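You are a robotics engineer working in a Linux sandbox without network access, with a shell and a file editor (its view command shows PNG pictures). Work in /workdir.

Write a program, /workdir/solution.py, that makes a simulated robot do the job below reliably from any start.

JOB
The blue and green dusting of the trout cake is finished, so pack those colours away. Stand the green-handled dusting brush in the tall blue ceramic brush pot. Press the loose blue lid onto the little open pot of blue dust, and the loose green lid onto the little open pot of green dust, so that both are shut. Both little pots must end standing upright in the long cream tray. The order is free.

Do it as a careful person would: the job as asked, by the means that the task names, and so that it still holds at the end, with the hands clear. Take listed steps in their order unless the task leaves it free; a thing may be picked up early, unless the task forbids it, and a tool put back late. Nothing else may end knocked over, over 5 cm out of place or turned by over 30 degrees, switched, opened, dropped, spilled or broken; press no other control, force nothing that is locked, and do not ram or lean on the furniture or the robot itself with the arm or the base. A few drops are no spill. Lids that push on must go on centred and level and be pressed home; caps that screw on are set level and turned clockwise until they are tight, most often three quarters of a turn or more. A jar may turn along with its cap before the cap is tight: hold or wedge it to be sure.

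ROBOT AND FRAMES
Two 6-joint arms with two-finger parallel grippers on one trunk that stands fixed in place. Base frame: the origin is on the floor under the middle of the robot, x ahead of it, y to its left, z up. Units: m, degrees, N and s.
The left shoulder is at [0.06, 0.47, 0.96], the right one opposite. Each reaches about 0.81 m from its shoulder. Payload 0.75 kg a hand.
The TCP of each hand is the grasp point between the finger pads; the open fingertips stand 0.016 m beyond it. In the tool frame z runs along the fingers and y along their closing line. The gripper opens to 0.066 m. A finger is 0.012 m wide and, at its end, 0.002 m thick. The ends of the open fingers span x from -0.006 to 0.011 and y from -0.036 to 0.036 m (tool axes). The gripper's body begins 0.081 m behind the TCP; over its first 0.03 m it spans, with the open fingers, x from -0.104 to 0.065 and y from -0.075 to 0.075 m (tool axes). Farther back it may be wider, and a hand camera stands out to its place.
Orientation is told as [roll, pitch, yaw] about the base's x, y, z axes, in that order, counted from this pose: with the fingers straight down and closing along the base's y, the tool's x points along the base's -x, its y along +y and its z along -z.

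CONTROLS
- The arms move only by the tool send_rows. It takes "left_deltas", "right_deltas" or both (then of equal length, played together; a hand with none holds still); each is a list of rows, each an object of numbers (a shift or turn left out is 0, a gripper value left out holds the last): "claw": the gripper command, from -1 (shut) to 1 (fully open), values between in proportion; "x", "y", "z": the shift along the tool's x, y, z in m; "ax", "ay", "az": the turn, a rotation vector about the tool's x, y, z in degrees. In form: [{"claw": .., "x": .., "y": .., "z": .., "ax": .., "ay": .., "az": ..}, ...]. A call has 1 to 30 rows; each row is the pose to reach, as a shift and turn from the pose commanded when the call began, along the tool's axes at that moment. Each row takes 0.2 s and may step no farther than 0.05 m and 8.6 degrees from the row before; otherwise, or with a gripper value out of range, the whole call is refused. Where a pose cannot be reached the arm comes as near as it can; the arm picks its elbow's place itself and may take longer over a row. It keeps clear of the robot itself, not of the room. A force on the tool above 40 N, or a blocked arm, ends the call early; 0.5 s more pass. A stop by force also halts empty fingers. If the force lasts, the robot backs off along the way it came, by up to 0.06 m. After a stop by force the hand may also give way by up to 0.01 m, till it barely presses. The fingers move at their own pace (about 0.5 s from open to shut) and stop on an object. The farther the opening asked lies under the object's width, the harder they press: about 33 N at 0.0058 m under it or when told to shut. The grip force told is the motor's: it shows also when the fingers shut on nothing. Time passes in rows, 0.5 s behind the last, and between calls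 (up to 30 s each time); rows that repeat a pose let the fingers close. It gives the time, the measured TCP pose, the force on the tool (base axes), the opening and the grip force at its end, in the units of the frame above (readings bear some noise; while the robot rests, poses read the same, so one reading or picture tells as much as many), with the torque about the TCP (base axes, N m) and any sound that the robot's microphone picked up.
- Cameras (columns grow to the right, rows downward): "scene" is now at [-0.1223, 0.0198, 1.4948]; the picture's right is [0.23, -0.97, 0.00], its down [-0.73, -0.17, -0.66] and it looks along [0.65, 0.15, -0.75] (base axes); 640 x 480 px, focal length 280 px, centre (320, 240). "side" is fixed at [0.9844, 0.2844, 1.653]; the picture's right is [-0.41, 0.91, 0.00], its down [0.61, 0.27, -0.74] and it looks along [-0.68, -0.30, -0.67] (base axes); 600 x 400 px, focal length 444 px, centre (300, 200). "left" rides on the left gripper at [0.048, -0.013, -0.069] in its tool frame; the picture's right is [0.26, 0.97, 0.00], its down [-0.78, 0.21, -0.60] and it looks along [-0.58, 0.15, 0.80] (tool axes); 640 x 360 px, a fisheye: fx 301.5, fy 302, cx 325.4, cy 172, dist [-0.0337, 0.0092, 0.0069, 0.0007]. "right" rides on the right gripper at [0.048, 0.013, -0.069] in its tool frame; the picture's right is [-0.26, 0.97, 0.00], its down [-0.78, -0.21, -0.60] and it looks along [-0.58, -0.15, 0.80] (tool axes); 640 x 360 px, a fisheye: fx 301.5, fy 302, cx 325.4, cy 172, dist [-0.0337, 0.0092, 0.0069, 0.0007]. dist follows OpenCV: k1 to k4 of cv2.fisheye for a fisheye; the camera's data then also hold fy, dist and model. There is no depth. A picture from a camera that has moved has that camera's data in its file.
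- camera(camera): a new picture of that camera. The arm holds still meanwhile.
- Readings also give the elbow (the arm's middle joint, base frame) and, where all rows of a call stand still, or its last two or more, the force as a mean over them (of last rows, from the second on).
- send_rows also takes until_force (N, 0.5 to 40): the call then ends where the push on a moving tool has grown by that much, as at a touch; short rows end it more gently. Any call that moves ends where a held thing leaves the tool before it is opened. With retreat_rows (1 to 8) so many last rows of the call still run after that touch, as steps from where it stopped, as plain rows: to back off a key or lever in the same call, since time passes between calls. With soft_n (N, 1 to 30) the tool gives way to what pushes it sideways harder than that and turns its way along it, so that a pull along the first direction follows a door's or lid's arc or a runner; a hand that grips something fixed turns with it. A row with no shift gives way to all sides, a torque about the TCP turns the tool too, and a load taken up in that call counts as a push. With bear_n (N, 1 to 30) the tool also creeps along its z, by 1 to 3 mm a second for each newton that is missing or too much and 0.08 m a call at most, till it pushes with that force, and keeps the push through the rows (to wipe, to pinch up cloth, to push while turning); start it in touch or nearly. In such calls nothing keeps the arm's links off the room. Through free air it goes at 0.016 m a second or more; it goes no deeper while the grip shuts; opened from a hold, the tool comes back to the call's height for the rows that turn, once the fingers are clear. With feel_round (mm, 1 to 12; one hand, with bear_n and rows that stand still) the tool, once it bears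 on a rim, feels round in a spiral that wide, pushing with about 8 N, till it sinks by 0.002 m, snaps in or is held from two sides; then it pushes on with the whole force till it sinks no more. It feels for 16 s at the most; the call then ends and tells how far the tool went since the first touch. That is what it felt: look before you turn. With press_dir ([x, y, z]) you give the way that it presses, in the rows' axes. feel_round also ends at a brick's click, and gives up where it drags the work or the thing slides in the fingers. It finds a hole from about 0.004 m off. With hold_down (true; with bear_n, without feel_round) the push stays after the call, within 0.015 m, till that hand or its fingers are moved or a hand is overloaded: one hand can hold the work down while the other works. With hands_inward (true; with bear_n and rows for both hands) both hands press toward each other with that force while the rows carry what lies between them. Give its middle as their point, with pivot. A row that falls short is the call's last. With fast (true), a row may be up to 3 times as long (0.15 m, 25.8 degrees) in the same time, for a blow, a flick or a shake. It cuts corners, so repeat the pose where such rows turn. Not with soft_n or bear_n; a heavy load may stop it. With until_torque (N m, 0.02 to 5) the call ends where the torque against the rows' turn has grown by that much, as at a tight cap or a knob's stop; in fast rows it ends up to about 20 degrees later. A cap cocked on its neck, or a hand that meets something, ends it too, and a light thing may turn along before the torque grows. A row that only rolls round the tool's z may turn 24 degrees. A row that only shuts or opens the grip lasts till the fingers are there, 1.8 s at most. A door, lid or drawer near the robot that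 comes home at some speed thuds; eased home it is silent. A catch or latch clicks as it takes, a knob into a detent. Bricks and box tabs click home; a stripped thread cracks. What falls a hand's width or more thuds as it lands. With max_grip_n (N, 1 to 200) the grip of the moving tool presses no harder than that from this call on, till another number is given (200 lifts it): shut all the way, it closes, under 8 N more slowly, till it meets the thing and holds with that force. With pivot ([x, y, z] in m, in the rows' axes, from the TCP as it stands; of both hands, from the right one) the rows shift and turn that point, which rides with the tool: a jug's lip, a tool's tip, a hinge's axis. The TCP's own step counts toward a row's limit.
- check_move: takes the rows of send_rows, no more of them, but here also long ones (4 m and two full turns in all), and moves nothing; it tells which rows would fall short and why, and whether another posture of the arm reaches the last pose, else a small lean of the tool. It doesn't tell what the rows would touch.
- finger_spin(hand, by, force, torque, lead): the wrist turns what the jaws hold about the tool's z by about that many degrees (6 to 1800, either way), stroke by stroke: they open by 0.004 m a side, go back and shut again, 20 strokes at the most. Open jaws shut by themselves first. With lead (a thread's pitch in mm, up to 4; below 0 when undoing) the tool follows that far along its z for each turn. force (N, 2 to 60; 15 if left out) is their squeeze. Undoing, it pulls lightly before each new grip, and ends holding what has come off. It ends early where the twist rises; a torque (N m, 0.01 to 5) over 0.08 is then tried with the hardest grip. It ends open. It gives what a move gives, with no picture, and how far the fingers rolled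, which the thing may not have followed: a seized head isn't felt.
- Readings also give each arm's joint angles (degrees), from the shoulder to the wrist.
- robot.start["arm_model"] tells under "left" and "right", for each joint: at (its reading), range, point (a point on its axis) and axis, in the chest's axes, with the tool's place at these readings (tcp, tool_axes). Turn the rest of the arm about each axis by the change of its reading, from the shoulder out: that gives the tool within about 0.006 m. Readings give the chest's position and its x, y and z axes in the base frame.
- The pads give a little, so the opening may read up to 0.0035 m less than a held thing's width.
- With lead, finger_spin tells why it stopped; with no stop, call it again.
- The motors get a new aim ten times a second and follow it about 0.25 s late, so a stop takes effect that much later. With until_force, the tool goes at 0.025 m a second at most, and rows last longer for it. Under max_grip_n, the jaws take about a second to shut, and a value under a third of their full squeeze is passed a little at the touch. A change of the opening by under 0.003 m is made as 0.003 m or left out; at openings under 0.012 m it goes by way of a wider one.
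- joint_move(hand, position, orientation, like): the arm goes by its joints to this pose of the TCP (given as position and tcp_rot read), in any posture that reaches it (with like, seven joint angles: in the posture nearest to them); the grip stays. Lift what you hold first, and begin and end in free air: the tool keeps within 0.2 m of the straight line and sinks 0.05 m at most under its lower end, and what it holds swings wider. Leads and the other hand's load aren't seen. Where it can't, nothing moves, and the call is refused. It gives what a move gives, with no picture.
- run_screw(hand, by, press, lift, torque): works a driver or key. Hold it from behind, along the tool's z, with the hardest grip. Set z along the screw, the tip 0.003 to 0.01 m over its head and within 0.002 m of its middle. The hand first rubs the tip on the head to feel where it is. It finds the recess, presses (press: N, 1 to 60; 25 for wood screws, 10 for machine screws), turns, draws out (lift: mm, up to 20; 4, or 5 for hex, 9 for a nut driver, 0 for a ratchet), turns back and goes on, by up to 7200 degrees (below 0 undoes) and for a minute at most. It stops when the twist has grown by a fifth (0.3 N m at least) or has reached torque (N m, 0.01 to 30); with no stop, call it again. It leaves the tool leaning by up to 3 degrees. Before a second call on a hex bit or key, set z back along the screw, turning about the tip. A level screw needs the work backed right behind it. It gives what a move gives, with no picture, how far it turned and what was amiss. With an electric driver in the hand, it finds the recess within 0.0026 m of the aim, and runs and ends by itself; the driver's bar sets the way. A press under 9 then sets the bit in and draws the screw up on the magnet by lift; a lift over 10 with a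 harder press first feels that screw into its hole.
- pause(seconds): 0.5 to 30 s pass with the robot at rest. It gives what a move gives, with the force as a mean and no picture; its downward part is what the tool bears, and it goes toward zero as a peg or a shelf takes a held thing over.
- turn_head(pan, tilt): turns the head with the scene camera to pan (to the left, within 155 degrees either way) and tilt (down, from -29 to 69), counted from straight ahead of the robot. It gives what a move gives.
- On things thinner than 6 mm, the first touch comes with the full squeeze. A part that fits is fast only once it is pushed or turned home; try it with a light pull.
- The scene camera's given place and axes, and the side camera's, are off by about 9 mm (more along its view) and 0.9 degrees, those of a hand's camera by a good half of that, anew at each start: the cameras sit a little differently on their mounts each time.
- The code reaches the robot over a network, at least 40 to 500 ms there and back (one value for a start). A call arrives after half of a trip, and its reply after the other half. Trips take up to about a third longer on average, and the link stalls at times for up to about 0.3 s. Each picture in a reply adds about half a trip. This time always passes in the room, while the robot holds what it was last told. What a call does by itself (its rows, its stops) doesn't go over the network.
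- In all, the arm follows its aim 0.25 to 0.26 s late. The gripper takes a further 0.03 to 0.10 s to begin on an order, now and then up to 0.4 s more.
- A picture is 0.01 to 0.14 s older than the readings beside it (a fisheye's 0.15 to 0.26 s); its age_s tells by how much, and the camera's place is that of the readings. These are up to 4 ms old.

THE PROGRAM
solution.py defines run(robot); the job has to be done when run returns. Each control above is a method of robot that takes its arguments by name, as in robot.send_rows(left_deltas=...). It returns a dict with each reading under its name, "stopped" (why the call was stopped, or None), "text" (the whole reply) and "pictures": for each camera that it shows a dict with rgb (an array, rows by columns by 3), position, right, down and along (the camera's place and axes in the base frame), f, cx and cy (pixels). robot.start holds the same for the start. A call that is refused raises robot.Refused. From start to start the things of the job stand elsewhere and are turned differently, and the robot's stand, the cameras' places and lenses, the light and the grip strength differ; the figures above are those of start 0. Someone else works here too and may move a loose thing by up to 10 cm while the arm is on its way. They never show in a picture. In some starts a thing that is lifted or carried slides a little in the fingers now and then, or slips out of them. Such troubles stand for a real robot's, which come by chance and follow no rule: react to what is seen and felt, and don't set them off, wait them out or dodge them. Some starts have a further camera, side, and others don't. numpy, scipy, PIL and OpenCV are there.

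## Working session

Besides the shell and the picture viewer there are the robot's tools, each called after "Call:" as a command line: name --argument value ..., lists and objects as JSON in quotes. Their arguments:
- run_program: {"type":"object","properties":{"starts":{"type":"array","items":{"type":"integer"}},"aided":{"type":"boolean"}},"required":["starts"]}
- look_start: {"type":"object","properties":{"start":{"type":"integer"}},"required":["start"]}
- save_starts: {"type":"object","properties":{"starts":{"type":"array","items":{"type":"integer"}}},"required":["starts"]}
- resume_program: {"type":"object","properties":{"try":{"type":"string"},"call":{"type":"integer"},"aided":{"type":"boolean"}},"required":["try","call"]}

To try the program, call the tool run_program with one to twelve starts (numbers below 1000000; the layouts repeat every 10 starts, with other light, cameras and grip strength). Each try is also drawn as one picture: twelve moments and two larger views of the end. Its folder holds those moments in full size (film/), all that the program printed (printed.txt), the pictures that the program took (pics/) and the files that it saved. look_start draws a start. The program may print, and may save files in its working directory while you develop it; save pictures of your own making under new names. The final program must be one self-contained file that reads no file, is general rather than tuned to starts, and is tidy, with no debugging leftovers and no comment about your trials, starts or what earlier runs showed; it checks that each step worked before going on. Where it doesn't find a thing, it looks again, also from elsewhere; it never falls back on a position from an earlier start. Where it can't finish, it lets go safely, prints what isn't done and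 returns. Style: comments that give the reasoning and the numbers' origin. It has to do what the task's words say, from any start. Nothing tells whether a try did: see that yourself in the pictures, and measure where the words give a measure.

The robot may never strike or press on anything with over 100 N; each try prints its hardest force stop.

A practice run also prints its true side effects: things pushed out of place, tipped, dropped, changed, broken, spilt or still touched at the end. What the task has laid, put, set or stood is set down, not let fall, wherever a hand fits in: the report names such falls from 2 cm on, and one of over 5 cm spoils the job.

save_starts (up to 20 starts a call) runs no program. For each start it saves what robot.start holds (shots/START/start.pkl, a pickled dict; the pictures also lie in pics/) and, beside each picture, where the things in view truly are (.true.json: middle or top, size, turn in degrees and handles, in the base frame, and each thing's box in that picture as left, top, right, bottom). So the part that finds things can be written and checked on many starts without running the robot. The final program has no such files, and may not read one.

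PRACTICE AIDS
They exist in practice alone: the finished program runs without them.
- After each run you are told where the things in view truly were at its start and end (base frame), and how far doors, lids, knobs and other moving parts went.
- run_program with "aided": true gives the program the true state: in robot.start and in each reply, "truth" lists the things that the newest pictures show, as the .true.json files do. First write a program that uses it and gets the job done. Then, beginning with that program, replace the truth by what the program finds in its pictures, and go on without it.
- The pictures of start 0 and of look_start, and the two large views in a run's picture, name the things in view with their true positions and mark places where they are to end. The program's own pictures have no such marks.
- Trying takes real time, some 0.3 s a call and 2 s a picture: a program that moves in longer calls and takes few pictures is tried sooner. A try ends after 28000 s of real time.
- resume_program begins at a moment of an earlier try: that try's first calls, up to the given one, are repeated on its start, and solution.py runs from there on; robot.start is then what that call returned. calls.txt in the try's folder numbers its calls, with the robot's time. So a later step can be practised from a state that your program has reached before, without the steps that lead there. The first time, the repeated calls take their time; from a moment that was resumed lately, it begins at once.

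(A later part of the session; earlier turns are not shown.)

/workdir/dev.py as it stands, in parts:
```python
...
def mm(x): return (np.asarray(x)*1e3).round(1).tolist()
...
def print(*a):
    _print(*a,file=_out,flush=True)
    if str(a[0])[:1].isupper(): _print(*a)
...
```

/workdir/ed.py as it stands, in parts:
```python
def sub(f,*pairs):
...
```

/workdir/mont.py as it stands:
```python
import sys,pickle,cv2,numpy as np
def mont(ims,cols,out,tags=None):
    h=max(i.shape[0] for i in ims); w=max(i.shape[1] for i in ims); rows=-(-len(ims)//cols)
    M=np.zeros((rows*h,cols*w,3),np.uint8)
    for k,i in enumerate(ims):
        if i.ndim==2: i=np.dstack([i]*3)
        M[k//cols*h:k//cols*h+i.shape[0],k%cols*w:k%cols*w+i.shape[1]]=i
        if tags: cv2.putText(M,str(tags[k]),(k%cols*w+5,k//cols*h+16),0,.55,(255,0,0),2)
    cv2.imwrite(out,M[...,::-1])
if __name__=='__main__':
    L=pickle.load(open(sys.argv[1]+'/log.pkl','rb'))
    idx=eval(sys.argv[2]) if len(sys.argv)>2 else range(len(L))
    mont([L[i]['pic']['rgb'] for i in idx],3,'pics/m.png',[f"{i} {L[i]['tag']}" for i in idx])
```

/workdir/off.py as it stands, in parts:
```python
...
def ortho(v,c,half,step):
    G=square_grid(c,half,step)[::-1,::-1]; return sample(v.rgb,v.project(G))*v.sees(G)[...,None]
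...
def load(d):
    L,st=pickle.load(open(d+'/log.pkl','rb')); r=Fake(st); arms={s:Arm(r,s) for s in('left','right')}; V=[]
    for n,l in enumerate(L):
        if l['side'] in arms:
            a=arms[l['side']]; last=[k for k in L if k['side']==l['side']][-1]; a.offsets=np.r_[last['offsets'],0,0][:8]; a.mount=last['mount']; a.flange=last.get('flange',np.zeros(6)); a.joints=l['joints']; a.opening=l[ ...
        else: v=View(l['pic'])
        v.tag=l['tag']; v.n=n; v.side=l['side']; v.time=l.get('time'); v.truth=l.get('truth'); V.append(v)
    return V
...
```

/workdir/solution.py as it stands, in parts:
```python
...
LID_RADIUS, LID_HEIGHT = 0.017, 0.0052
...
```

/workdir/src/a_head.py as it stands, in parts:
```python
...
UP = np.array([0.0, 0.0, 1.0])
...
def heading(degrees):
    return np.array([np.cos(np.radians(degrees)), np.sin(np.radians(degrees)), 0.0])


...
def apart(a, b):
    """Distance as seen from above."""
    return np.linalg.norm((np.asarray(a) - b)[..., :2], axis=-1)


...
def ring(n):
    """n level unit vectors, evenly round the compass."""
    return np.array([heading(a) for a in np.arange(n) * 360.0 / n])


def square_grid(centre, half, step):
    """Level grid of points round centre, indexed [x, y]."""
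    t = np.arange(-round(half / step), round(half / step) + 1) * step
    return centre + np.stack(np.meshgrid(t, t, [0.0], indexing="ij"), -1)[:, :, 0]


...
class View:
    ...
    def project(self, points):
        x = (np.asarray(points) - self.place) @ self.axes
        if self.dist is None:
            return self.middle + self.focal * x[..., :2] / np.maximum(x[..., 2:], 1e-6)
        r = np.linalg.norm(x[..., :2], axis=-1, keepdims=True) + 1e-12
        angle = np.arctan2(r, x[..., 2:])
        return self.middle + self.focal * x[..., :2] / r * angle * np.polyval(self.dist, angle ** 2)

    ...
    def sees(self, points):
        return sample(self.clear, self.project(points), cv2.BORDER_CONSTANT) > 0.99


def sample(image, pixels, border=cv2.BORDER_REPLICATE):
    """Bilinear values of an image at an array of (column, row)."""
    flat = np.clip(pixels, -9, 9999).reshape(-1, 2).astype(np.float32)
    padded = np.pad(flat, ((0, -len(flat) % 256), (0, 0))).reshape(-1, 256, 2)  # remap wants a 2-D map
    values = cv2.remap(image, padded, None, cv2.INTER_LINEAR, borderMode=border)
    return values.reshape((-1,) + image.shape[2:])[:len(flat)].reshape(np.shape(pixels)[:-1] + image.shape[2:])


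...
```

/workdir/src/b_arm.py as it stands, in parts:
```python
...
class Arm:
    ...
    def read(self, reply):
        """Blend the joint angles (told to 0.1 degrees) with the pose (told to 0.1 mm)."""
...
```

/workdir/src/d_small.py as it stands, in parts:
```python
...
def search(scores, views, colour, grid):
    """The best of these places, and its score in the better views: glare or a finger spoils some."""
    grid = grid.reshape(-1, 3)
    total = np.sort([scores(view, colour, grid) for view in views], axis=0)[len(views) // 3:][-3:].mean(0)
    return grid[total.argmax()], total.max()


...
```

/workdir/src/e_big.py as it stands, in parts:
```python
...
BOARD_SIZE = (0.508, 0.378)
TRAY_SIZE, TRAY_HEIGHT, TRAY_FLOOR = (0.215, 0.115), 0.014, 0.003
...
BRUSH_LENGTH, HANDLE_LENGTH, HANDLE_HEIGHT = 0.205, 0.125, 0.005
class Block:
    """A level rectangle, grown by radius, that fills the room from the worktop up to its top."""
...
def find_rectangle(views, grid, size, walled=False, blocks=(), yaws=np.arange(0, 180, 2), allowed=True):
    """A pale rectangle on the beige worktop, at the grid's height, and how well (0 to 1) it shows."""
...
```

```bash
cd /workdir && cat ed.py off.py && cat h1.py h3.py && cat j1.py && ls runs | tail -15
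```

```text
def sub(f,*pairs):
    f=__import__('glob').glob('/workdir/src/'+f+'_*.py')[0] if len(f)==1 else f
    s=open(f).read()
    for a,b in zip(pairs[::2],pairs[1::2]):
        if isinstance(a,tuple):
            i=s.index(a[0]); j=s.index(a[1],i) if a[1] else len(s); s=s[:i]+b+s[j:]
        else:
            assert s.count(a)==1,(f,a,s.count(a)); s=s.replace(a,b)
    open(f,'w').write(s)
import glob,pickle,time,sys
exec(''.join(open(f).read() for f in sorted(glob.glob('/workdir/src/*.py'))))
from mont import mont
from tr import truth,start
np.set_printoptions(precision=4,suppress=True,linewidth=200)
class Fake:
    def __init__(s,st): s.start=st
    def camera(s,camera): return {'pictures':{camera:s.pic}}
def old(s,side,idx):
    r=Fake(start(s)); a=Arm(r,side); L=pickle.load(open(f'runs/004_start{s}/log.pkl','rb')); V=[]
    for i in idx:
        l=L[i]; a.read({side+'_joint angles':l['q'],side+'_position':l['p'],side+'_tcp_rot':Rot.from_matrix(l['R']@FINGERS_DOWN).as_euler('xyz',degrees=True),side+'_gripper_width':l['w'],side+'_force':[0,0,0]}); r.pic=l['pic']; V.append(a.look())
    return a,V
def ortho(v,c,half,step):
    G=square_grid(c,half,step)[::-1,::-1]; return sample(v.rgb,v.project(G))*v.sees(G)[...,None]
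def poly(im,uv,col,s=1,closed=True):
    cv2.polylines(im,[np.round(((uv+.5)*s-.5)*16).astype(np.int32)],closed,col,1,cv2.LINE_AA,4)
def dots(im,uv,col,s=1,r=1):
    for u in np.reshape(uv,(-1,2)): cv2.circle(im,tuple(int(x) for x in np.clip(np.round((u+.5)*s-.5),-9,9999)),r,col,-1)
def crop(v,X,half=60,s=4,draw=()):
    c=np.round(v.project(X)).astype(int); im=cv2.warpAffine(v.rgb,np.float32([[s,0,(half-c[0])*s+(s-1)/2],[0,s,(half-c[1])*s+(s-1)/2]]),(int(2*half*s),)*2,flags=cv2.INTER_CUBIC)
    for P,col in draw: dots(im,v.project(P)-c+half,col,s)
    return np.ascontiguousarray(im[::-1,::-1])
def load(d):
    L,st=pickle.load(open(d+'/log.pkl','rb')); r=Fake(st); arms={s:Arm(r,s) for s in('left','right')}; V=[]
    for n,l in enumerate(L):
        if l['side'] in arms:
            a=arms[l['side']]; last=[k for k in L if k['side']==l['side']][-1]; a.offsets=np.r_[last['offsets'],0,0][:8]; a.mount=last['mount']; a.flange=last.get('flange',np.zeros(6)); a.joints=l['joints']; a.opening=l['opening']; r.pic=l['pic']; v=a.look(); v.arm=a; v.tip=a.tip; v.tool=a.axes
        else: v=View(l['pic'])
        v.tag=l['tag']; v.n=n; v.side=l['side']; v.time=l.get('time'); v.truth=l.get('truth'); V.append(v)
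    return V
def lastrun(s=None): return sorted(glob.glob('/workdir/runs/*_start'+('*' if s is None else str(s))))[-1]
S10=[10,1,12,3,14,15,6,7,8,9]
def sv(s):
    d=f'/workdir/runs/015_start{s}'; V=load(d); return V[0],V[3:],float(open(d+'/printed.txt').read().split()[1])
def alltruth(V):
    T={}
    for v in V:
        for t in (v.truth if isinstance(v.truth,list) else v.truth['things']): T.setdefault(t['name'],t)
    return T
def mm(x): return (np.asarray(x)*1e3).round(1).tolist()
def corners(b): return b.top+np.array([[1,1,0],[1,-1,0],[-1,-1,0],[-1,1,0]])*np.r_[b.half,0]@b.axes.T
import os
def sv(s):
    d=f'/workdir/runs/015_start{s}'; V=load(d); a=V[3].arm
    if not os.path.exists(d+'/cal.pkl'):
        H=V[1:12]; calibrate_mount(a,H[:3]+H[4::2]); top=calibrate_joints(a,H[2:]); pickle.dump((a.mount,a.offsets,a.flange,top),open(d+'/cal.pkl','wb'))
    a.mount,a.offsets,a.flange,top=pickle.load(open(d+'/cal.pkl','rb'))
    for v in V[3:]: v.clear[:]=1; mask_fingers(a,v); a.locate(v)
    return V[0],V[3:],top
from off import *
def TT(v):
    return {t['name']:t for t in (v.truth if isinstance(v.truth,list) else v.truth['things']) if 'centre' in t}
def behind(v,held):
    v=copy.copy(v); v.clear=v.clear.copy(); rim=v.tip+v.tool@held+ring(24)*(LID_RADIUS+.0012)
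    cv2.fillConvexPoly(v.clear,cv2.convexHull(np.round(v.project(np.r_[rim,rim+UP*LID_HEIGHT])).astype(np.int32)),0); return v
import re
def cases(d):
    V=load(d); txt=open(d+'/dev.txt').read()
    for part in re.split(r'== ',txt):
        if not part.startswith('shut'): continue
        col=part.split()[1]; m=re.findall(r'fit the \w+ lid (\[.*?\]) [\d.]+ view (\d+)',part); t=re.search(r'take .* view (\d+)',part)
        if not t: continue
        lid=np.array(eval(m[-1][0]))/1e3; n=int(t.group(1))
        for p,k in re.findall(r'fit the \w+ open pot (\[.*?\]) [\d.]+ view (\d+)',part[t.end():]):
            yield V,col,lid,n,np.array(eval(p))/1e3,int(k)
if __name__=='__main__':
  ims=[]
  for d in sys.argv[1:]:
    for V,col,lid,n,pot,k in cases(d):
        g=V[n+1]; h=V[k+2]; a=h.arm; R=turn(UP,a.towards(pot)); T=TT(h)
        if col+' pot lid' not in T or col+' dust pot' not in T: print('no truth'); continue
        true=(np.array(T[col+' pot lid']['centre'])-T[col+' dust pot']['centre'])@R
        prior=(lid-g.tip)@g.tool*[1,0,1]
        a.joints=h.joints; f,ax,sh=fit_outline([a.carried(v) for v in V[k:k+2]],LID_OUTLINE,h.tip+h.tool@prior,.004,.0005,.05)
        f2,ax2,sh2=fit_outline([a.carried(v) for v in V[k:k+2]],LID_OUTLINE,h.tip+h.tool@prior,.004,.0001,.05)
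        e=lambda f:mm(((f-pot)@R-true)[:2])
        print(d[-4:],col,'lean',round(np.degrees(np.arccos(-h.tool[2,2]))),'prior',mm(prior),'err prior',e(h.tip+h.tool@prior),'fit',e(f),'fit2',e(f2),mm((f-h.tip)@h.tool))
        for v in (V[k],h): ims.append(crop(v,v.tip+v.tool@prior,75,2.5,[(outline_points(v,LID_OUTLINE,v.tip+v.tool@prior),(255,0,0))]))
  mont(ims[:16],4,'pics/m.png')
from h1 import *
def recal(d,V):
    a=V[3].arm; f=d+'/cal2.pkl'
    if not os.path.exists(f):
        calibrate_mount(a,V[3:6]+V[8:21:2])
        for v in V[6:21]: mask_fingers(a,v)
        top=calibrate_joints(a,V[6:21]); pickle.dump((a.mount,a.offsets,top),open(f,'wb'))
    a.mount,a.offsets,top=pickle.load(open(f,'rb')); return top
E=[]
if __name__=='__main__':
 for d in sys.argv[1:]:
    for V,col,lid,n,pot,k in cases(d):
        if k+2>=len(V) or V[k].opening>.04: continue
        n=max(i for i in range(3,k) if V[i].opening>.04)
        g=V[n+1]; h=V[k+2]; a=h.arm; R=turn(UP,a.towards(pot)); T=TT(h)
        if col+' pot lid' not in T or col+' dust pot' not in T: print('no truth'); continue
        true=(np.array(T[col+' pot lid']['centre'])-T[col+' dust pot']['centre']+UP*.0117)@R
        l,_,_=fit_outline(V[n-3:n],LID_OUTLINE,col,lid,.003,.002)
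        f,_,_=fit_outline([g],LID_OUTLINE,col,l,height=.0002); prior=(f-g.tip)@g.tool
        s=V[k+1]; a.joints=s.joints; vs=[a.carried(v) for v in V[k:k+2]]
        p,_,ps=fit_outline([behind(v,prior) for v in V[k:k+2]],POT_OUTLINE,col,pot,.007,.002)
        p3,_,_=fit_outline([behind(v,prior) for v in V[k:k+2]],POT_OUTLINE,col,at_height(pot,l[2]),.007,.0002)
        p2,_,ps2=fit_outline([behind(h,prior)],POT_OUTLINE,col,p,.003,.0002)
        e=lambda q,p=p:mm((h.tip+h.tool@q-p)@R-true)
        f1,ax,sh=fit_outline(vs,LID_OUTLINE,col,s.tip+s.tool@prior,.004,.0003,.05)
        f2,ax2,sh2=fit_outline(vs,LID_OUTLINE,col,s.tip+s.tool@prior,.004,.002,.05)
        f1,f2=[(x-s.tip)@s.tool for x in(f1,f2)]
        E.append([e(prior),e(f1),e(f2),e(prior,p3),e(f1,p3)]); print(d[-2:],col[0],round(np.degrees(np.arccos(-s.tool[2,2]))),np.array(E[-1])[:,0],E[-1][1][1],'dz',mm(l[2]-p[2]),'over',mm((p2-p)@R)[:2],round(ps,2),round(ps2,2))
 print(np.mean(E,0).T,np.std(E,0).T)
from h3 import *
def two(views,grid):
    grid=grid.reshape(-1,3); f,q=search(jar_scores,views,None,grid); _,q2=search(jar_scores,views,None,grid[apart(grid,f)>.05]); f,q3=search(jar_scores,views,None,square_grid(f,.008,.001)); return f,np.round([q,q3,q2],2).tolist()
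for d in sorted(glob.glob('runs/019_*')+glob.glob('runs/020_*')):
    V=load(d); txt=open(d+'/dev.txt').read(); top=float(re.search(r'top (\S+)',txt).group(1)); a=V[3].arm; T=alltruth(V[3:21]); t=np.array(T['brush pot']['centre'])
    g=np.array(eval(re.search(r'fit the green open pot (\[.*?\])',txt).group(1)))/1e3; W=turn(UP,a.towards(g)-a.towards(np.array(T['green dust pot']['centre']))); tj=a.shoulder+W@(t-a.shoulder)
    reach=square_grid(np.array([0,0,.9]),1.1,.006).reshape(-1,3); reach=reach[abs(reach[:,0]-.53)<.3]
    h,q=two(V[:3],reach); out=['head',mm(h-t)[:2],q]
    for v in [v for v in V[3:] if v.side=='scene'][:1]: f,q=two([v],square_grid(h,.15,.005)); out+=['hov',mm(f-h)[:2],q]
    for n in [int(x) for x in re.findall(r'\njar .* view (\d+)',txt)[1:]][::-1][:2]:
        f,q=two(V[n:n+3],square_grid(at_height(t,top),.3,.005)); out+=[mm((f-tj)@turn(UP,a.towards(f)))[:2],q]
    print(d[-2:],*out)
015_start9
016_start0
017_start0
018_start0
019_start20
019_start21
019_start22
019_start23
020_start22
020_start24
020_start25
020_start26
020_start27
020_start28
020_start29
```

```bash
cd /workdir && cat runs/020_start28/dev.txt | cut -c1-220 | tail -75
```

```text
over [-0.7, 0.3, 0.0] 0.57 view 60
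seat t 296.7 [0.3, -0.1, 3.6] D [0.1, -0.1, -0.5, -0.2, 0.0, -0.1] F [-6.0, -4.0, 3.0] w 0.0324 33.0
     TRUE lid-pot [1.7, -1.1, 17.0] 0 pot [0.566, -0.151, 0.966] 0 -0.1
push rise 27.8 t 298.9 [0.6, 0.5, 3.1] D [-0.1, 0.2, -0.3, 0.1, 0.5, -0.4] F [2.0, 1.0, 9.0] w 0.0324 32.9
     TRUE lid-pot [2.2, -0.2, 16.0] 4 pot [0.566, -0.151, 0.966] 1 -0.2
held [1.9, 0.4, -0.6] [ 0.06  -0.037  0.998] 0.82 view 61
  spot the blue open pot 0.03 [569.1, -141.9, 951.2] 0.88
  fit the blue open pot [569.6, -143.5, 950.3] 0.72 view 61
over [-1.8, 0.4, -0.0] 0.67 view 63
seat t 312.0 [0.4, 0.2, 3.3] D [0.1, -0.1, 0.0, -0.4, 0.1, 0.5] F [3.0, 2.0, 7.0] w 0.0324 32.5
     TRUE lid-pot [0.0, 0.0, 16.0] 7 pot [0.566, -0.15, 0.966] 1 -0.5
push rise 27.3 t 314.2 [0.4, 0.2, 3.3] D [-0.1, 0.2, -0.3, 0.2, 0.3, -0.2] F [2.0, 1.0, 8.0] w 0.0324 33.1
     TRUE lid-pot [0.0, 0.0, 16.0] 7 pot [0.566, -0.15, 0.966] 1 -0.5
press 8 t 316.4 [-0.6, -0.1, -1.4] D [-0.0, 0.6, 0.1, 0.1, 0.3, -0.2] F [-9.0, -6.0, 6.0] w 0.0324 33.0
press 14 t 318.6 [-0.7, -0.2, -1.6] D [-0.0, 1.4, 0.4, 0.0, 0.9, -0.1] F [-4.0, -2.0, 14.0] w 0.0324 33.5
press 20 t 320.8 [-2.3, 1.0, -2.7] D [-0.1, 2.2, 0.8, -0.0, 0.9, -0.1] F [-9.0, -5.0, 16.0] w 0.0324 33.3 heard: snap
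== stow blue 327.1
board [600.8, 89.5, 951.2] 109.25 0.33
tray [588.0, -201.0, 917.2] 158.0 0.56 view 64
  spot the green shut pot 0.008 [595.6, -221.4, 906.2] 0.61
  spot the blue shut pot 0.03 [569.6, -143.5, 951.2] 0.75
  fit the blue shut pot [571.6, -142.7, 950.8] 0.76 view 67
plan [0.0154, 0.0, 32.6067, 22.1356, 28.0, 0.01, 0.01] [649.6, -230.2, 925.2]
take the blue shut pot [-0.6, -0.2, 0.0] 0.81 view 70
down t 360.6 [0.5, 0.4, 20.7] D [0.0, -0.3, -0.0, 0.0, -0.2, -0.2] F [4.0, 1.0, 7.0] w 0.0429 0.1
grip t 362.2 [0.0, 0.0, 0.0] D [-0.0, -0.3, -0.3, 0.2, 0.2, -0.3] F [2.0, 1.0, 6.0] w 0.0324 32.9
held [9.7, -0.1, 17.2] 0.81 view 71
   touch [0.5, -0.1, 0.2] 3.0
set t 371.5 [0.5, -0.3, 0.2] D [0.1, -0.2, -0.1, -0.1, -0.1, 0.3] F [-15.0, -7.0, 1.0] w 0.0324 32.9
     TRUE lid-pot [0.0, 0.0, 13.0] 0 pot [0.644, -0.239, 0.922] 0 None
  spot the blue shut pot 0.03 [649.6, -230.2, 906.2] 0.66
  fit the blue shut pot [649.8, -230.8, 907.1] 0.78 view 73
== stand_brush 386.6
jar [401.0, -272.0, 903.2] 0.74 view 76
in jar [np.int64(0), np.int64(0), np.int64(0)] view 76
brush [327.2, -248.5, 908.2] 89.0 0.9
brush [325.4, -246.4, 908.2] 88.0 0.91 view 79
   touch [-0.4, 0.5, 4.5] 3.0
down t 428.6 [0.2, 0.6, 4.5] D [-0.2, -0.1, 1.1, -0.1, -1.3, 0.5] F [6.0, 15.0, 19.0] w 0.0335 0.0
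grip t 430.3 [0.0, 0.0, 0.0] D [-0.4, 0.2, 0.5, 0.1, -0.9, 0.2] F [6.0, 17.0, 20.0] w 0.0094 33.5
     q [ 59.  41.  57. -16. 111. -31.]
     TRUE {'name': 'dusting brush', 'centre': [0.325, -0.158, 0.923], 'size': [0.021, 0.02, 0.205], 'yaw': -3.0, 'tilt': 92, 'foot_top_z': [0.91, 0.936]} [0.405, -0.199, 0.956]
     q [ 19.  -4.  85.  31.  79. -58.]
     TRUE {'name': 'dusting brush', 'centre': [0.402, -0.249, 1.113], 'size': [0.021, 0.02, 0.205], 'yaw': -15.0, 'tilt': 162, 'foot_top_z': [1.012, 1.213]} [0.405, -0.199, 0.956]
in t 443.5 [0.2, -0.2, 1.2] D [-0.3, -0.0, 0.0, 0.4, 0.1, -0.1] F [2.0, 1.0, 7.0] w 0.0094 33.0
     q [ 17.  -5. 107.  37.  63. -73.]
     TRUE {'name': 'dusting brush', 'centre': [0.399, -0.265, 1.003], 'size': [0.021, 0.02, 0.205], 'yaw': -15.0, 'tilt': 162, 'foot_top_z': [0.902, 1.104]} [0.405, -0.199, 0.956]
jar [417.0, -192.0, 903.2] 0.37 view 86
in jar [np.int64(0), np.int64(0), np.int64(0)] view 86
Trouble: the brush is not in its pot.
== stand_brush 467.3
jar [414.0, -192.0, 903.2] 0.72 view 89
in jar [np.int64(0), np.int64(0), np.int64(0)] view 89
brush [326.4, -248.4, 908.2] 88.0 0.65
brush [490.7, -401.9, 908.2] 96.0 0.36 view 92
brush [439.2, -423.9, 908.2] 59.0 0.74
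brush [436.2, -424.0, 908.2] 57.0 0.83 view 95
   touch [-0.2, -0.4, 2.2] 3.0
down t 524.9 [-0.3, -0.3, 2.2] D [0.1, 0.1, 0.4, -0.2, -0.7, 0.1] F [16.0, 8.0, 18.0] w 0.0343 0.8
grip t 526.5 [0.0, 0.0, 0.0] D [-0.2, 0.1, 0.4, -0.3, -0.8, 0.1] F [5.0, 4.0, 14.0] w 0.0094 33.1
     q [ 25.  41.  53. -14. 106. -34.]
     TRUE {'name': 'dusting brush', 'centre': [0.48, -0.354, 0.931], 'size': [0.021, 0.02, 0.205], 'yaw': -34.0, 'tilt': 90, 'foot_top_z': [0.916, 0.945]} [0.405, -0.199, 0.956]
     q [ 28.   1.  82.  35.  68. -54.]
     TRUE {'name': 'dusting brush', 'centre': [0.413, -0.175, 1.112], 'size': [0.021, 0.02, 0.205], 'yaw': -50.0, 'tilt': 159, 'foot_top_z': [1.011, 1.213]} [0.405, -0.199, 0.956]
in t 540.6 [1.5, 1.2, 6.1] D [-0.2, 0.2, 0.5, -0.2, -0.3, 0.0] F [4.0, 3.0, 11.0] w 0.0094 33.2
     q [ 25.   1. 104.  46.  53. -74.]
     TRUE {'name': 'dusting brush', 'centre': [0.411, -0.19, 1.006], 'size': [0.021, 0.02, 0.205], 'yaw': -49.0, 'tilt': 159, 'foot_top_z': [0.906, 1.107]} [0.405, -0.199, 0.956]
jar [413.0, -193.0, 903.2] 0.57 view 102
in jar [np.int64(342), np.int64(358), np.int64(0)] view 102
== inspect_tray 558.6
board [603.4, 91.2, 951.2] 108.875 0.32
tray [588.0, -201.0, 917.2] 158.5 0.45 view 105
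  spot the blue shut pot 0.008 [651.8, -230.8, 906.2] 0.68
  spot the green shut pot 0.008 [597.6, -223.4, 906.2] 0.58
Both pots are shut and in the tray; the brush is in its pot.
```

```bash
cd /workdir && cat > k1.py <<'E'
from h3 import *
ims=[]
for d in ['runs/020_start22','runs/020_start24','runs/020_start28','runs/020_start29']:
    V=load(d)
    print(d,[(v.n,v.tag.split('.')[-1]) for v in V if v.tag.split('.')[-1] in('stand_brush','stow','head')])
    S=[v for v in V if v.tag.split('.')[-1] in('stand_brush','stow')]
    for v in [S[0],S[2],S[4]]: ims.append(np.ascontiguousarray(v.rgb[::-1,::-1]))
mont(ims,3,'pics/m.png')
E
python3 k1.py
```

```text
runs/020_start22 [(0, 'head'), (1, 'head'), (2, 'head'), (40, 'stow'), (63, 'stow'), (73, 'stand_brush'), (74, 'stand_brush'), (75, 'stand_brush'), (76, 'head')]
runs/020_start24 [(0, 'head'), (1, 'head'), (2, 'head'), (40, 'stow'), (63, 'stow'), (73, 'stand_brush'), (80, 'stand_brush'), (81, 'stand_brush'), (82, 'stand_brush'), (83, 'head')]
runs/020_start28 [(0, 'head'), (1, 'head'), (2, 'head'), (40, 'stow'), (72, 'stow'), (82, 'stand_brush'), (83, 'stand_brush'), (84, 'stand_brush'), (85, 'head'), (98, 'stand_brush'), (99, 'stand_brush'), (100, 'stand_brush'), (101, 'head')]
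runs/020_start29 [(0, 'head'), (1, 'head'), (2, 'head'), (43, 'stow'), (66, 'stow'), (76, 'stand_brush'), (77, 'stand_brush'), (78, 'stand_brush'), (79, 'head')]
```

View /workdir/pics/m.png

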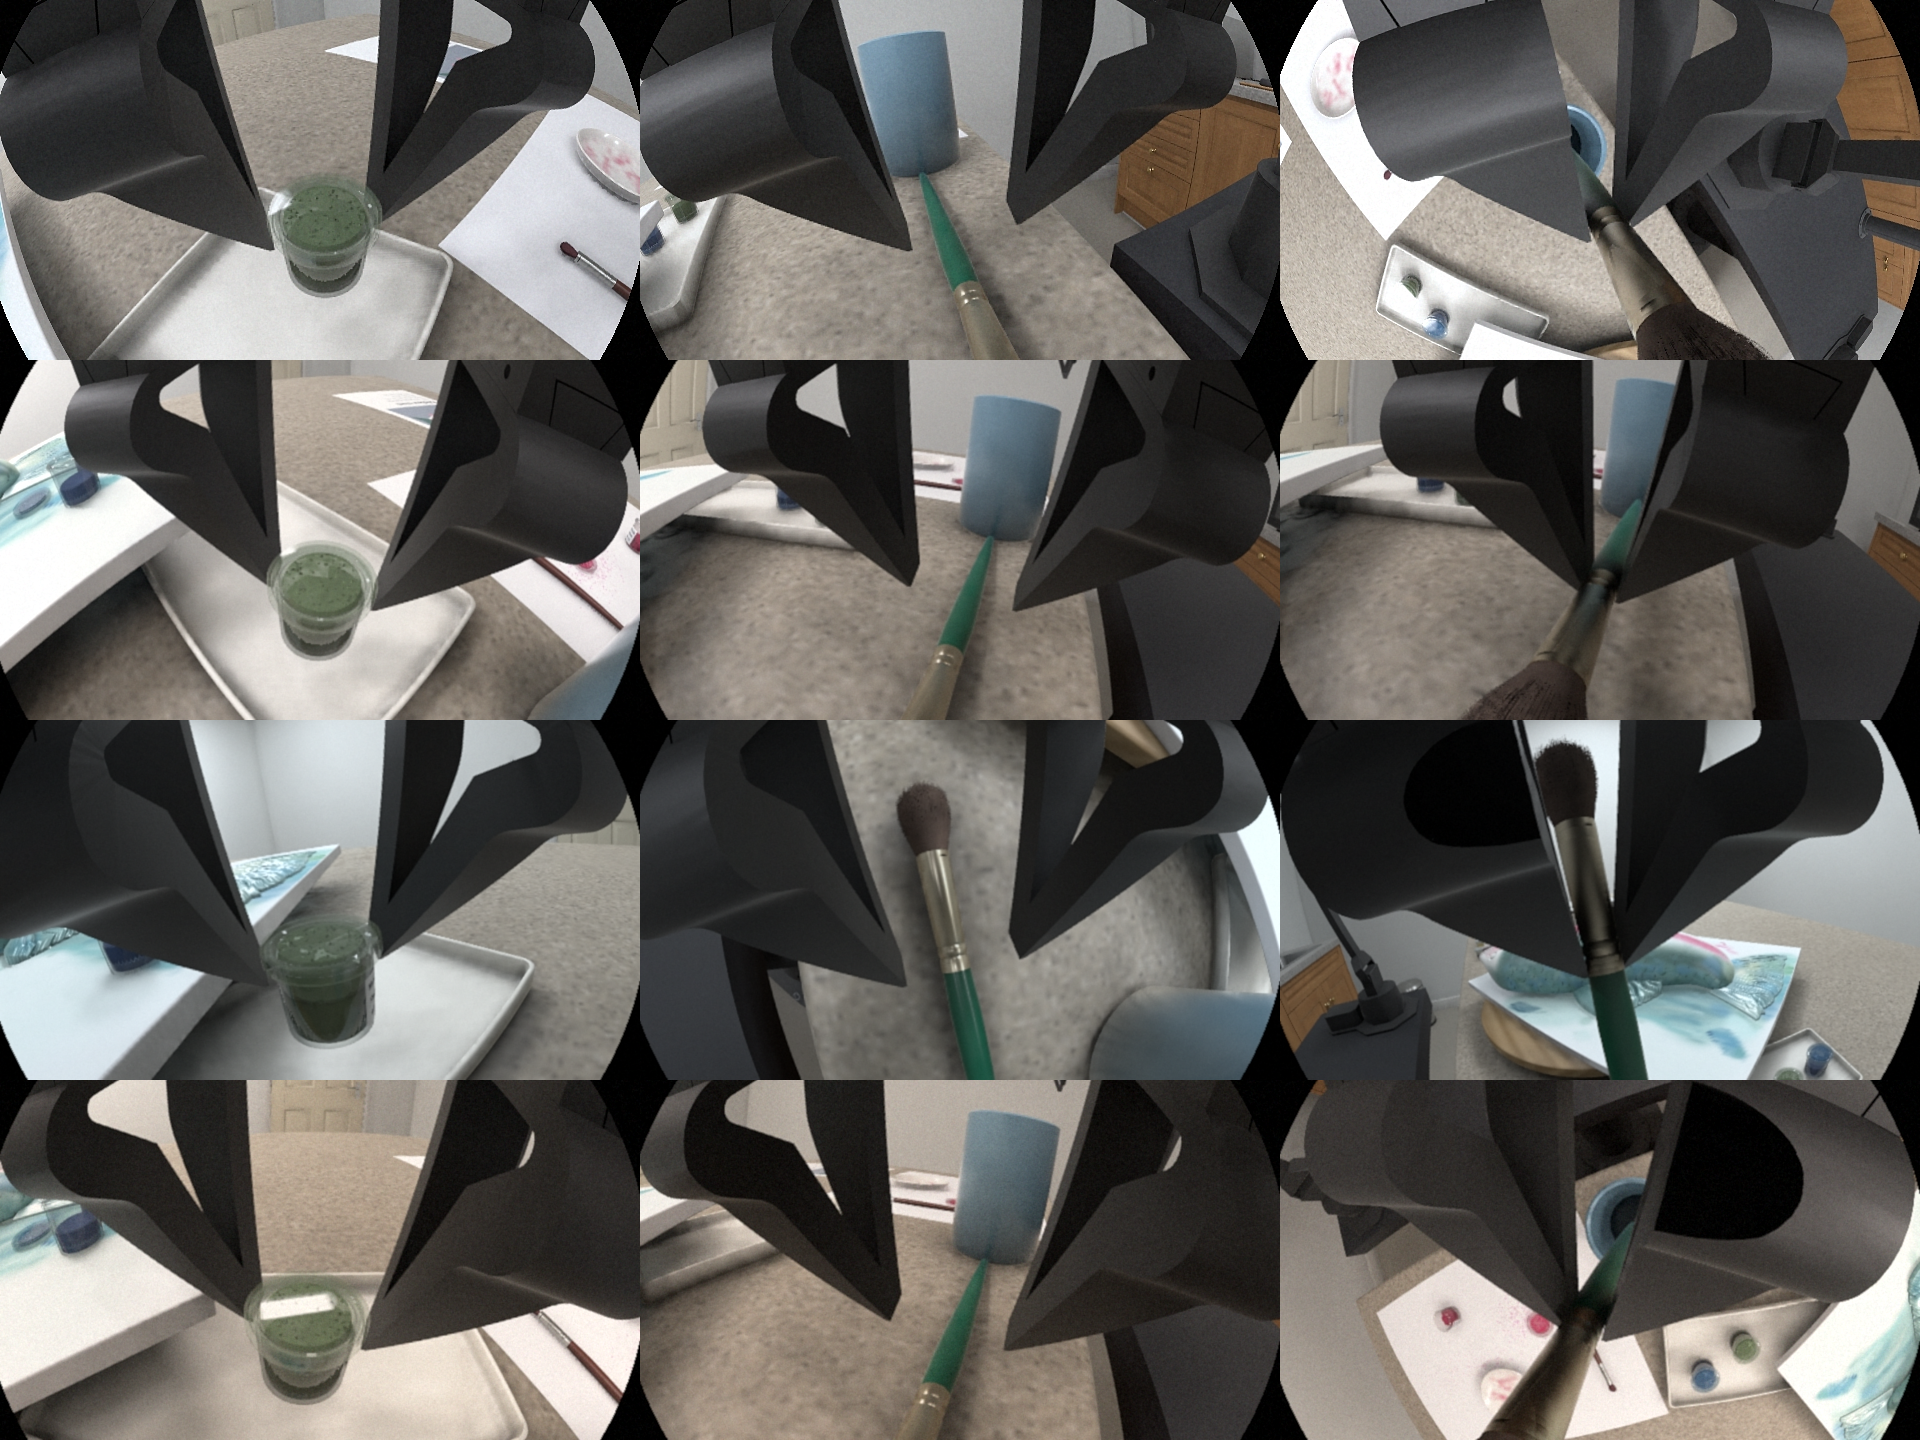

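```bash
cd /workdir && cat > e1.py <<'E'
from ed import sub
sub('e',
'''def find_brush(views''','''def greenness(log):
    return log[..., 1] - (log[..., 0] + log[..., 2]) / 2


def handle_shows(view, end, bristles):
    """Whether the brush's green handle runs from there up to its ferrule, within 4 mm sideways."""
    along = HANDLE_LENGTH + np.linspace(-0.035, 0.025, 21)
    strip = end + heading(bristles) * along[:, None, None] + heading(bristles + 90) * np.linspace(-0.012, 0.012, 13)[:, None]
    green = greenness(sample(view.log, view.project(strip)))
    shows = green[:, 5:8].max(1) - np.minimum(green[:, 0], green[:, -1]) > 0.15
    print('handle', (shows == (along < HANDLE_LENGTH)).mean().round(2)) #dev
    return (shows == (along < HANDLE_LENGTH)).mean() > 0.75


def find_brush(views''',
'''ndimage.white_tophat(log[..., 1] - (log[..., 0] + log[..., 2]) / 2, 13)''','ndimage.white_tophat(greenness(log), 13)')
E
python3 e1.py && cat > k2.py <<'E'
from h3 import *
rng=np.random.default_rng(0)
for d in sorted(glob.glob('runs/019_*')+glob.glob('runs/020_*')):
    V=load(d); txt=open(d+'/dev.txt').read()
    for m in re.finditer(r'brush (\[.*?\]) (\S+) (\S+) view (\d+)',txt):
        n=int(m.group(4))+3
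        if n>=len(V) or not V[n].tag.endswith('stand_brush'): continue
        v=V[n]; end=np.array(eval(m.group(1)))/1e3; b=float(m.group(2))
        along = HANDLE_LENGTH + np.linspace(-0.035, 0.025, 21)
        strip = end + heading(b) * along[:, None, None] + heading(b + 90) * np.linspace(-0.012, 0.012, 13)[:, None]
        green = greenness(sample(v.log, v.project(strip)))
        print(d[-2:],((green[:, 5:8].max(1) - np.minimum(green[:, 0], green[:, -1]))*100).round().astype(int),green[:10].mean(0).argmax(),v.sees(strip[:,6]).sum())
E
python3 k2.py; grep -h -B1 '^down' runs/019*/dev.txt runs/020*/dev.txt | grep touch | awk '{printf "%s/%s ", $4,$5}'; echo; grep -h -B1 '^set' runs/019*/dev.txt runs/020*/dev.txt | grep touch | awk '{printf "%s/%s ", $4,$5}'
```

```text
20 [38 39 38 40 41 41 40 38 41 42 40 12  4  5  4  5  5  4  5  3  6] 6 21
21 [42 38 38 42 43 42 43 41 45 46 31  5  3  4  5  4  5  5  3  4  4] 5 21
22 [36 38 37 40 41 40 41 40 40 44 33  6  4  6  4  5  6  3  4  3  6] 4 21
23 [41 41 41 41 41 43 42 39 42 41 40  6  4  5  4  4  4  4  3  5  6] 7 20
22 [39 38 40 40 41 40 40 42 44 48  6  5  4  4  4  4  3  5  6  4  6] 6 21
24 [38 39 40 41 42 39 39 39 41 45 26  5  4  4  4  5  4  4  4  5  3] 6 21
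24 [39 39 40 42 42 44 41 41 44 46 30  5  3  3  4  6  5  3  4  5  3] 6 21
26 [38 40 39 41 41 41 40 39 41 43 34  3  3  3  4  4  4  4  4  4  4] 7 21
27 [39 38 39 38 39 39 40 41 23  5  3  2  4  5  4  5  4  5  4  4  4] 6 19
27 [39 39 41 40 38 37 39 39 29  6  4  3  3  5  4  3  4  4  5  4  5] 6 18
27 [40 39 40 37 36 38 39 33 13  4  4  4  4  5  4  4  5  4  4  4  5] 6 19
28 [47 44 44 41 41 38 38 35 31 28 26 22  3  3  4  4  4  4  4  4  4] 4 21
28 [47 45 44 42 39 39 40 38 37 35 36  4  4  4  5  5  5  6  6  4  3] 7 21
29 [42 41 42 43 41 39 40 39 45 44 38  6  4  4  4  6  5  5  5  4  4] 6 19
0.9]/1.0 0.7]/1.0 1.6]/1.0 1.3]/1.0 0.3]/2.8 1.6]/1.0 1.7]/1.0 0.7]/1.0 0.9]/1.0 1.5]/1.0 1.3]/1.0 2.4]/1.0 0.2]/3.0 -0.2]/3.0 1.0]/3.0 0.0]/3.0 -0.0]/3.0 1.8]/3.0 1.6]/3.0 0.3]/3.0 1.2]/3.0 0.8]/3.0 1.2]/3.0 1.1]/3.0 6.0]/3.0 3.8]/3.0 7.9]/3.0 8.0]/3.0 8.0]/3.0 1.2]/3.0 0.3]/3.0 4.5]/3.0 2.2]/3.0 0.9]/3.0 2.0]/3.0 2.4]/3.0 
0.1]/2.8 0.5]/1.0 1.4]/1.0 1.4]/1.0 2.0]/1.0 2.3]/1.0 2.1]/3.0 2.1]/3.0 1.5]/3.0 1.6]/3.0 2.6]/3.0 2.9]/3.0 2.1]/3.0 2.1]/3.0 4.0]/3.0 5.5]/3.0 1.2]/3.0 0.2]/3.0 2.7]/3.0 3.4]/3.0 
```

```bash
cd /workdir && cat > k3.py <<'E'
from h3 import *
rng=np.random.default_rng(0); ims=[]
for d in sorted(glob.glob('runs/020_*')):
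    V=load(d); txt=open(d+'/dev.txt').read()
    for part in re.split(r'== ',txt):
        if not part.startswith('stow'): continue
        b=re.search(r'board (\[.*?\]) (\S+)',part); t=re.search(r'tray (\[.*?\]) (\S+) (\S+)',part); h=re.search(r'held (\[.*?\]) \S+ view (\d+)',part)
        if not h: continue
        board=Block(np.array(eval(b.group(1)))/1e3,float(b.group(2)),BOARD_SIZE); tray=Block(np.array(eval(t.group(1)))/1e3,float(t.group(2)),TRAY_SIZE)
        v=V[int(h.group(2))+1]; held=np.array(eval(h.group(1)))/1e3
        v=copy.copy(v); v.clear=v.clear.copy(); rim=v.tip+v.tool@held+ring(24)*(LID_RADIUS+.0012)
        cv2.fillConvexPoly(v.clear,cv2.convexHull(np.round(v.project(np.r_[rim,rim+UP*.03])).astype(np.int32)),0)
        def sc(top,r=.008):
            grid=square_grid(top,.24,.003)
            tr,s=find_rectangle([v],grid,TRAY_SIZE,True,[board],tray.yaw+np.arange(-4,5,2),apart(grid,top)<r); return tr,s
        tr,s=sc(tray.top); tr2,s2=sc(tray.top,.11)
        F=[round(float(sc(tray.top+heading(rng.uniform(0,360))*rng.uniform(.025,.1))[1]),2) for _ in range(6)]
        print(d[-2:],t.group(3),round(float(s),2),mm((tr.top-tray.top)@tray.axes)[:2],'wide',round(float(s2),2),mm((tr2.top-tray.top)@tray.axes)[:2],F)
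        im=ortho(v,tray.top,.2,.001).astype(np.uint8); ims.append(im)
mont(ims[:12],4,'pics/m.png')
E
python3 k3.py
```

```text
22 0.73 0.19 [-1.1, -2.8] wide 0.2 [12.3, -1.5] [0.0, -0.0, 0.01, 0.0, 0.0, 0.11]
22 0.66 0.26 [-2.8, 1.1] wide 0.26 [-2.8, 1.1] [0.16, 0.02, 0.0, 0.17, -0.0, -0.0]
24 0.83 0.38 [-2.8, 1.0] wide 0.38 [-2.8, 1.0] [-0.0, -0.0, 0.0, -0.0, -0.0, 0.17]
24 0.76 0.22 [0.0, 0.0] wide 0.22 [-25.6, -0.7] [0.0, 0.0, 0.14, 0.03, -0.0, -0.0]
25 0.59 0.18 [-5.8, 3.3] wide 0.18 [25.0, 5.7] [-0.0, 0.07, 0.13, 0.1, -0.0, -0.0]
25 0.51 0.09 [-2.5, -1.7] wide 0.09 [-2.5, -1.7] [0.02, 0.0, 0.02, -0.0, 0.07, -0.0]
26 0.69 0.35 [-3.9, -1.6] wide 0.35 [-3.9, -1.6] [-0.0, -0.0, 0.0, -0.0, 0.0, 0.0]
26 0.6 0.09 [-2.8, 1.2] wide 0.11 [-108.7, -2.7] [-0.0, 0.0, 0.0, 0.0, 0.0, -0.0]
27 0.42 0.03 [6.5, 1.7] wide 0.13 [-24.1, 2.1] [-0.0, -0.0, 0.04, -0.0, -0.0, 0.0]
27 0.36 0.05 [-6.5, -1.7] wide 0.09 [41.9, 25.2] [-0.0, 0.0, 0.0, -0.0, 0.0, 0.0]
28 0.64 0.21 [3.9, -1.7] wide 0.23 [21.2, -4.4] [0.0, 0.05, 0.0, -0.0, 0.0, 0.03]
28 0.56 0.16 [4.4, 5.0] wide 0.16 [4.4, 5.0] [-0.0, 0.0, -0.0, 0.04, 0.0, 0.03]
29 0.47 0.05 [-2.1, -6.4] wide 0.06 [-7.6, -10.2] [0.0, 0.0, 0.0, 0.0, 0.0, -0.0]
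29 0.4 0.11 [3.9, -5.5] wide 0.17 [6.7, 16.2] [-0.0, -0.0, 0.0, 0.01, 0.0, 0.03]
```

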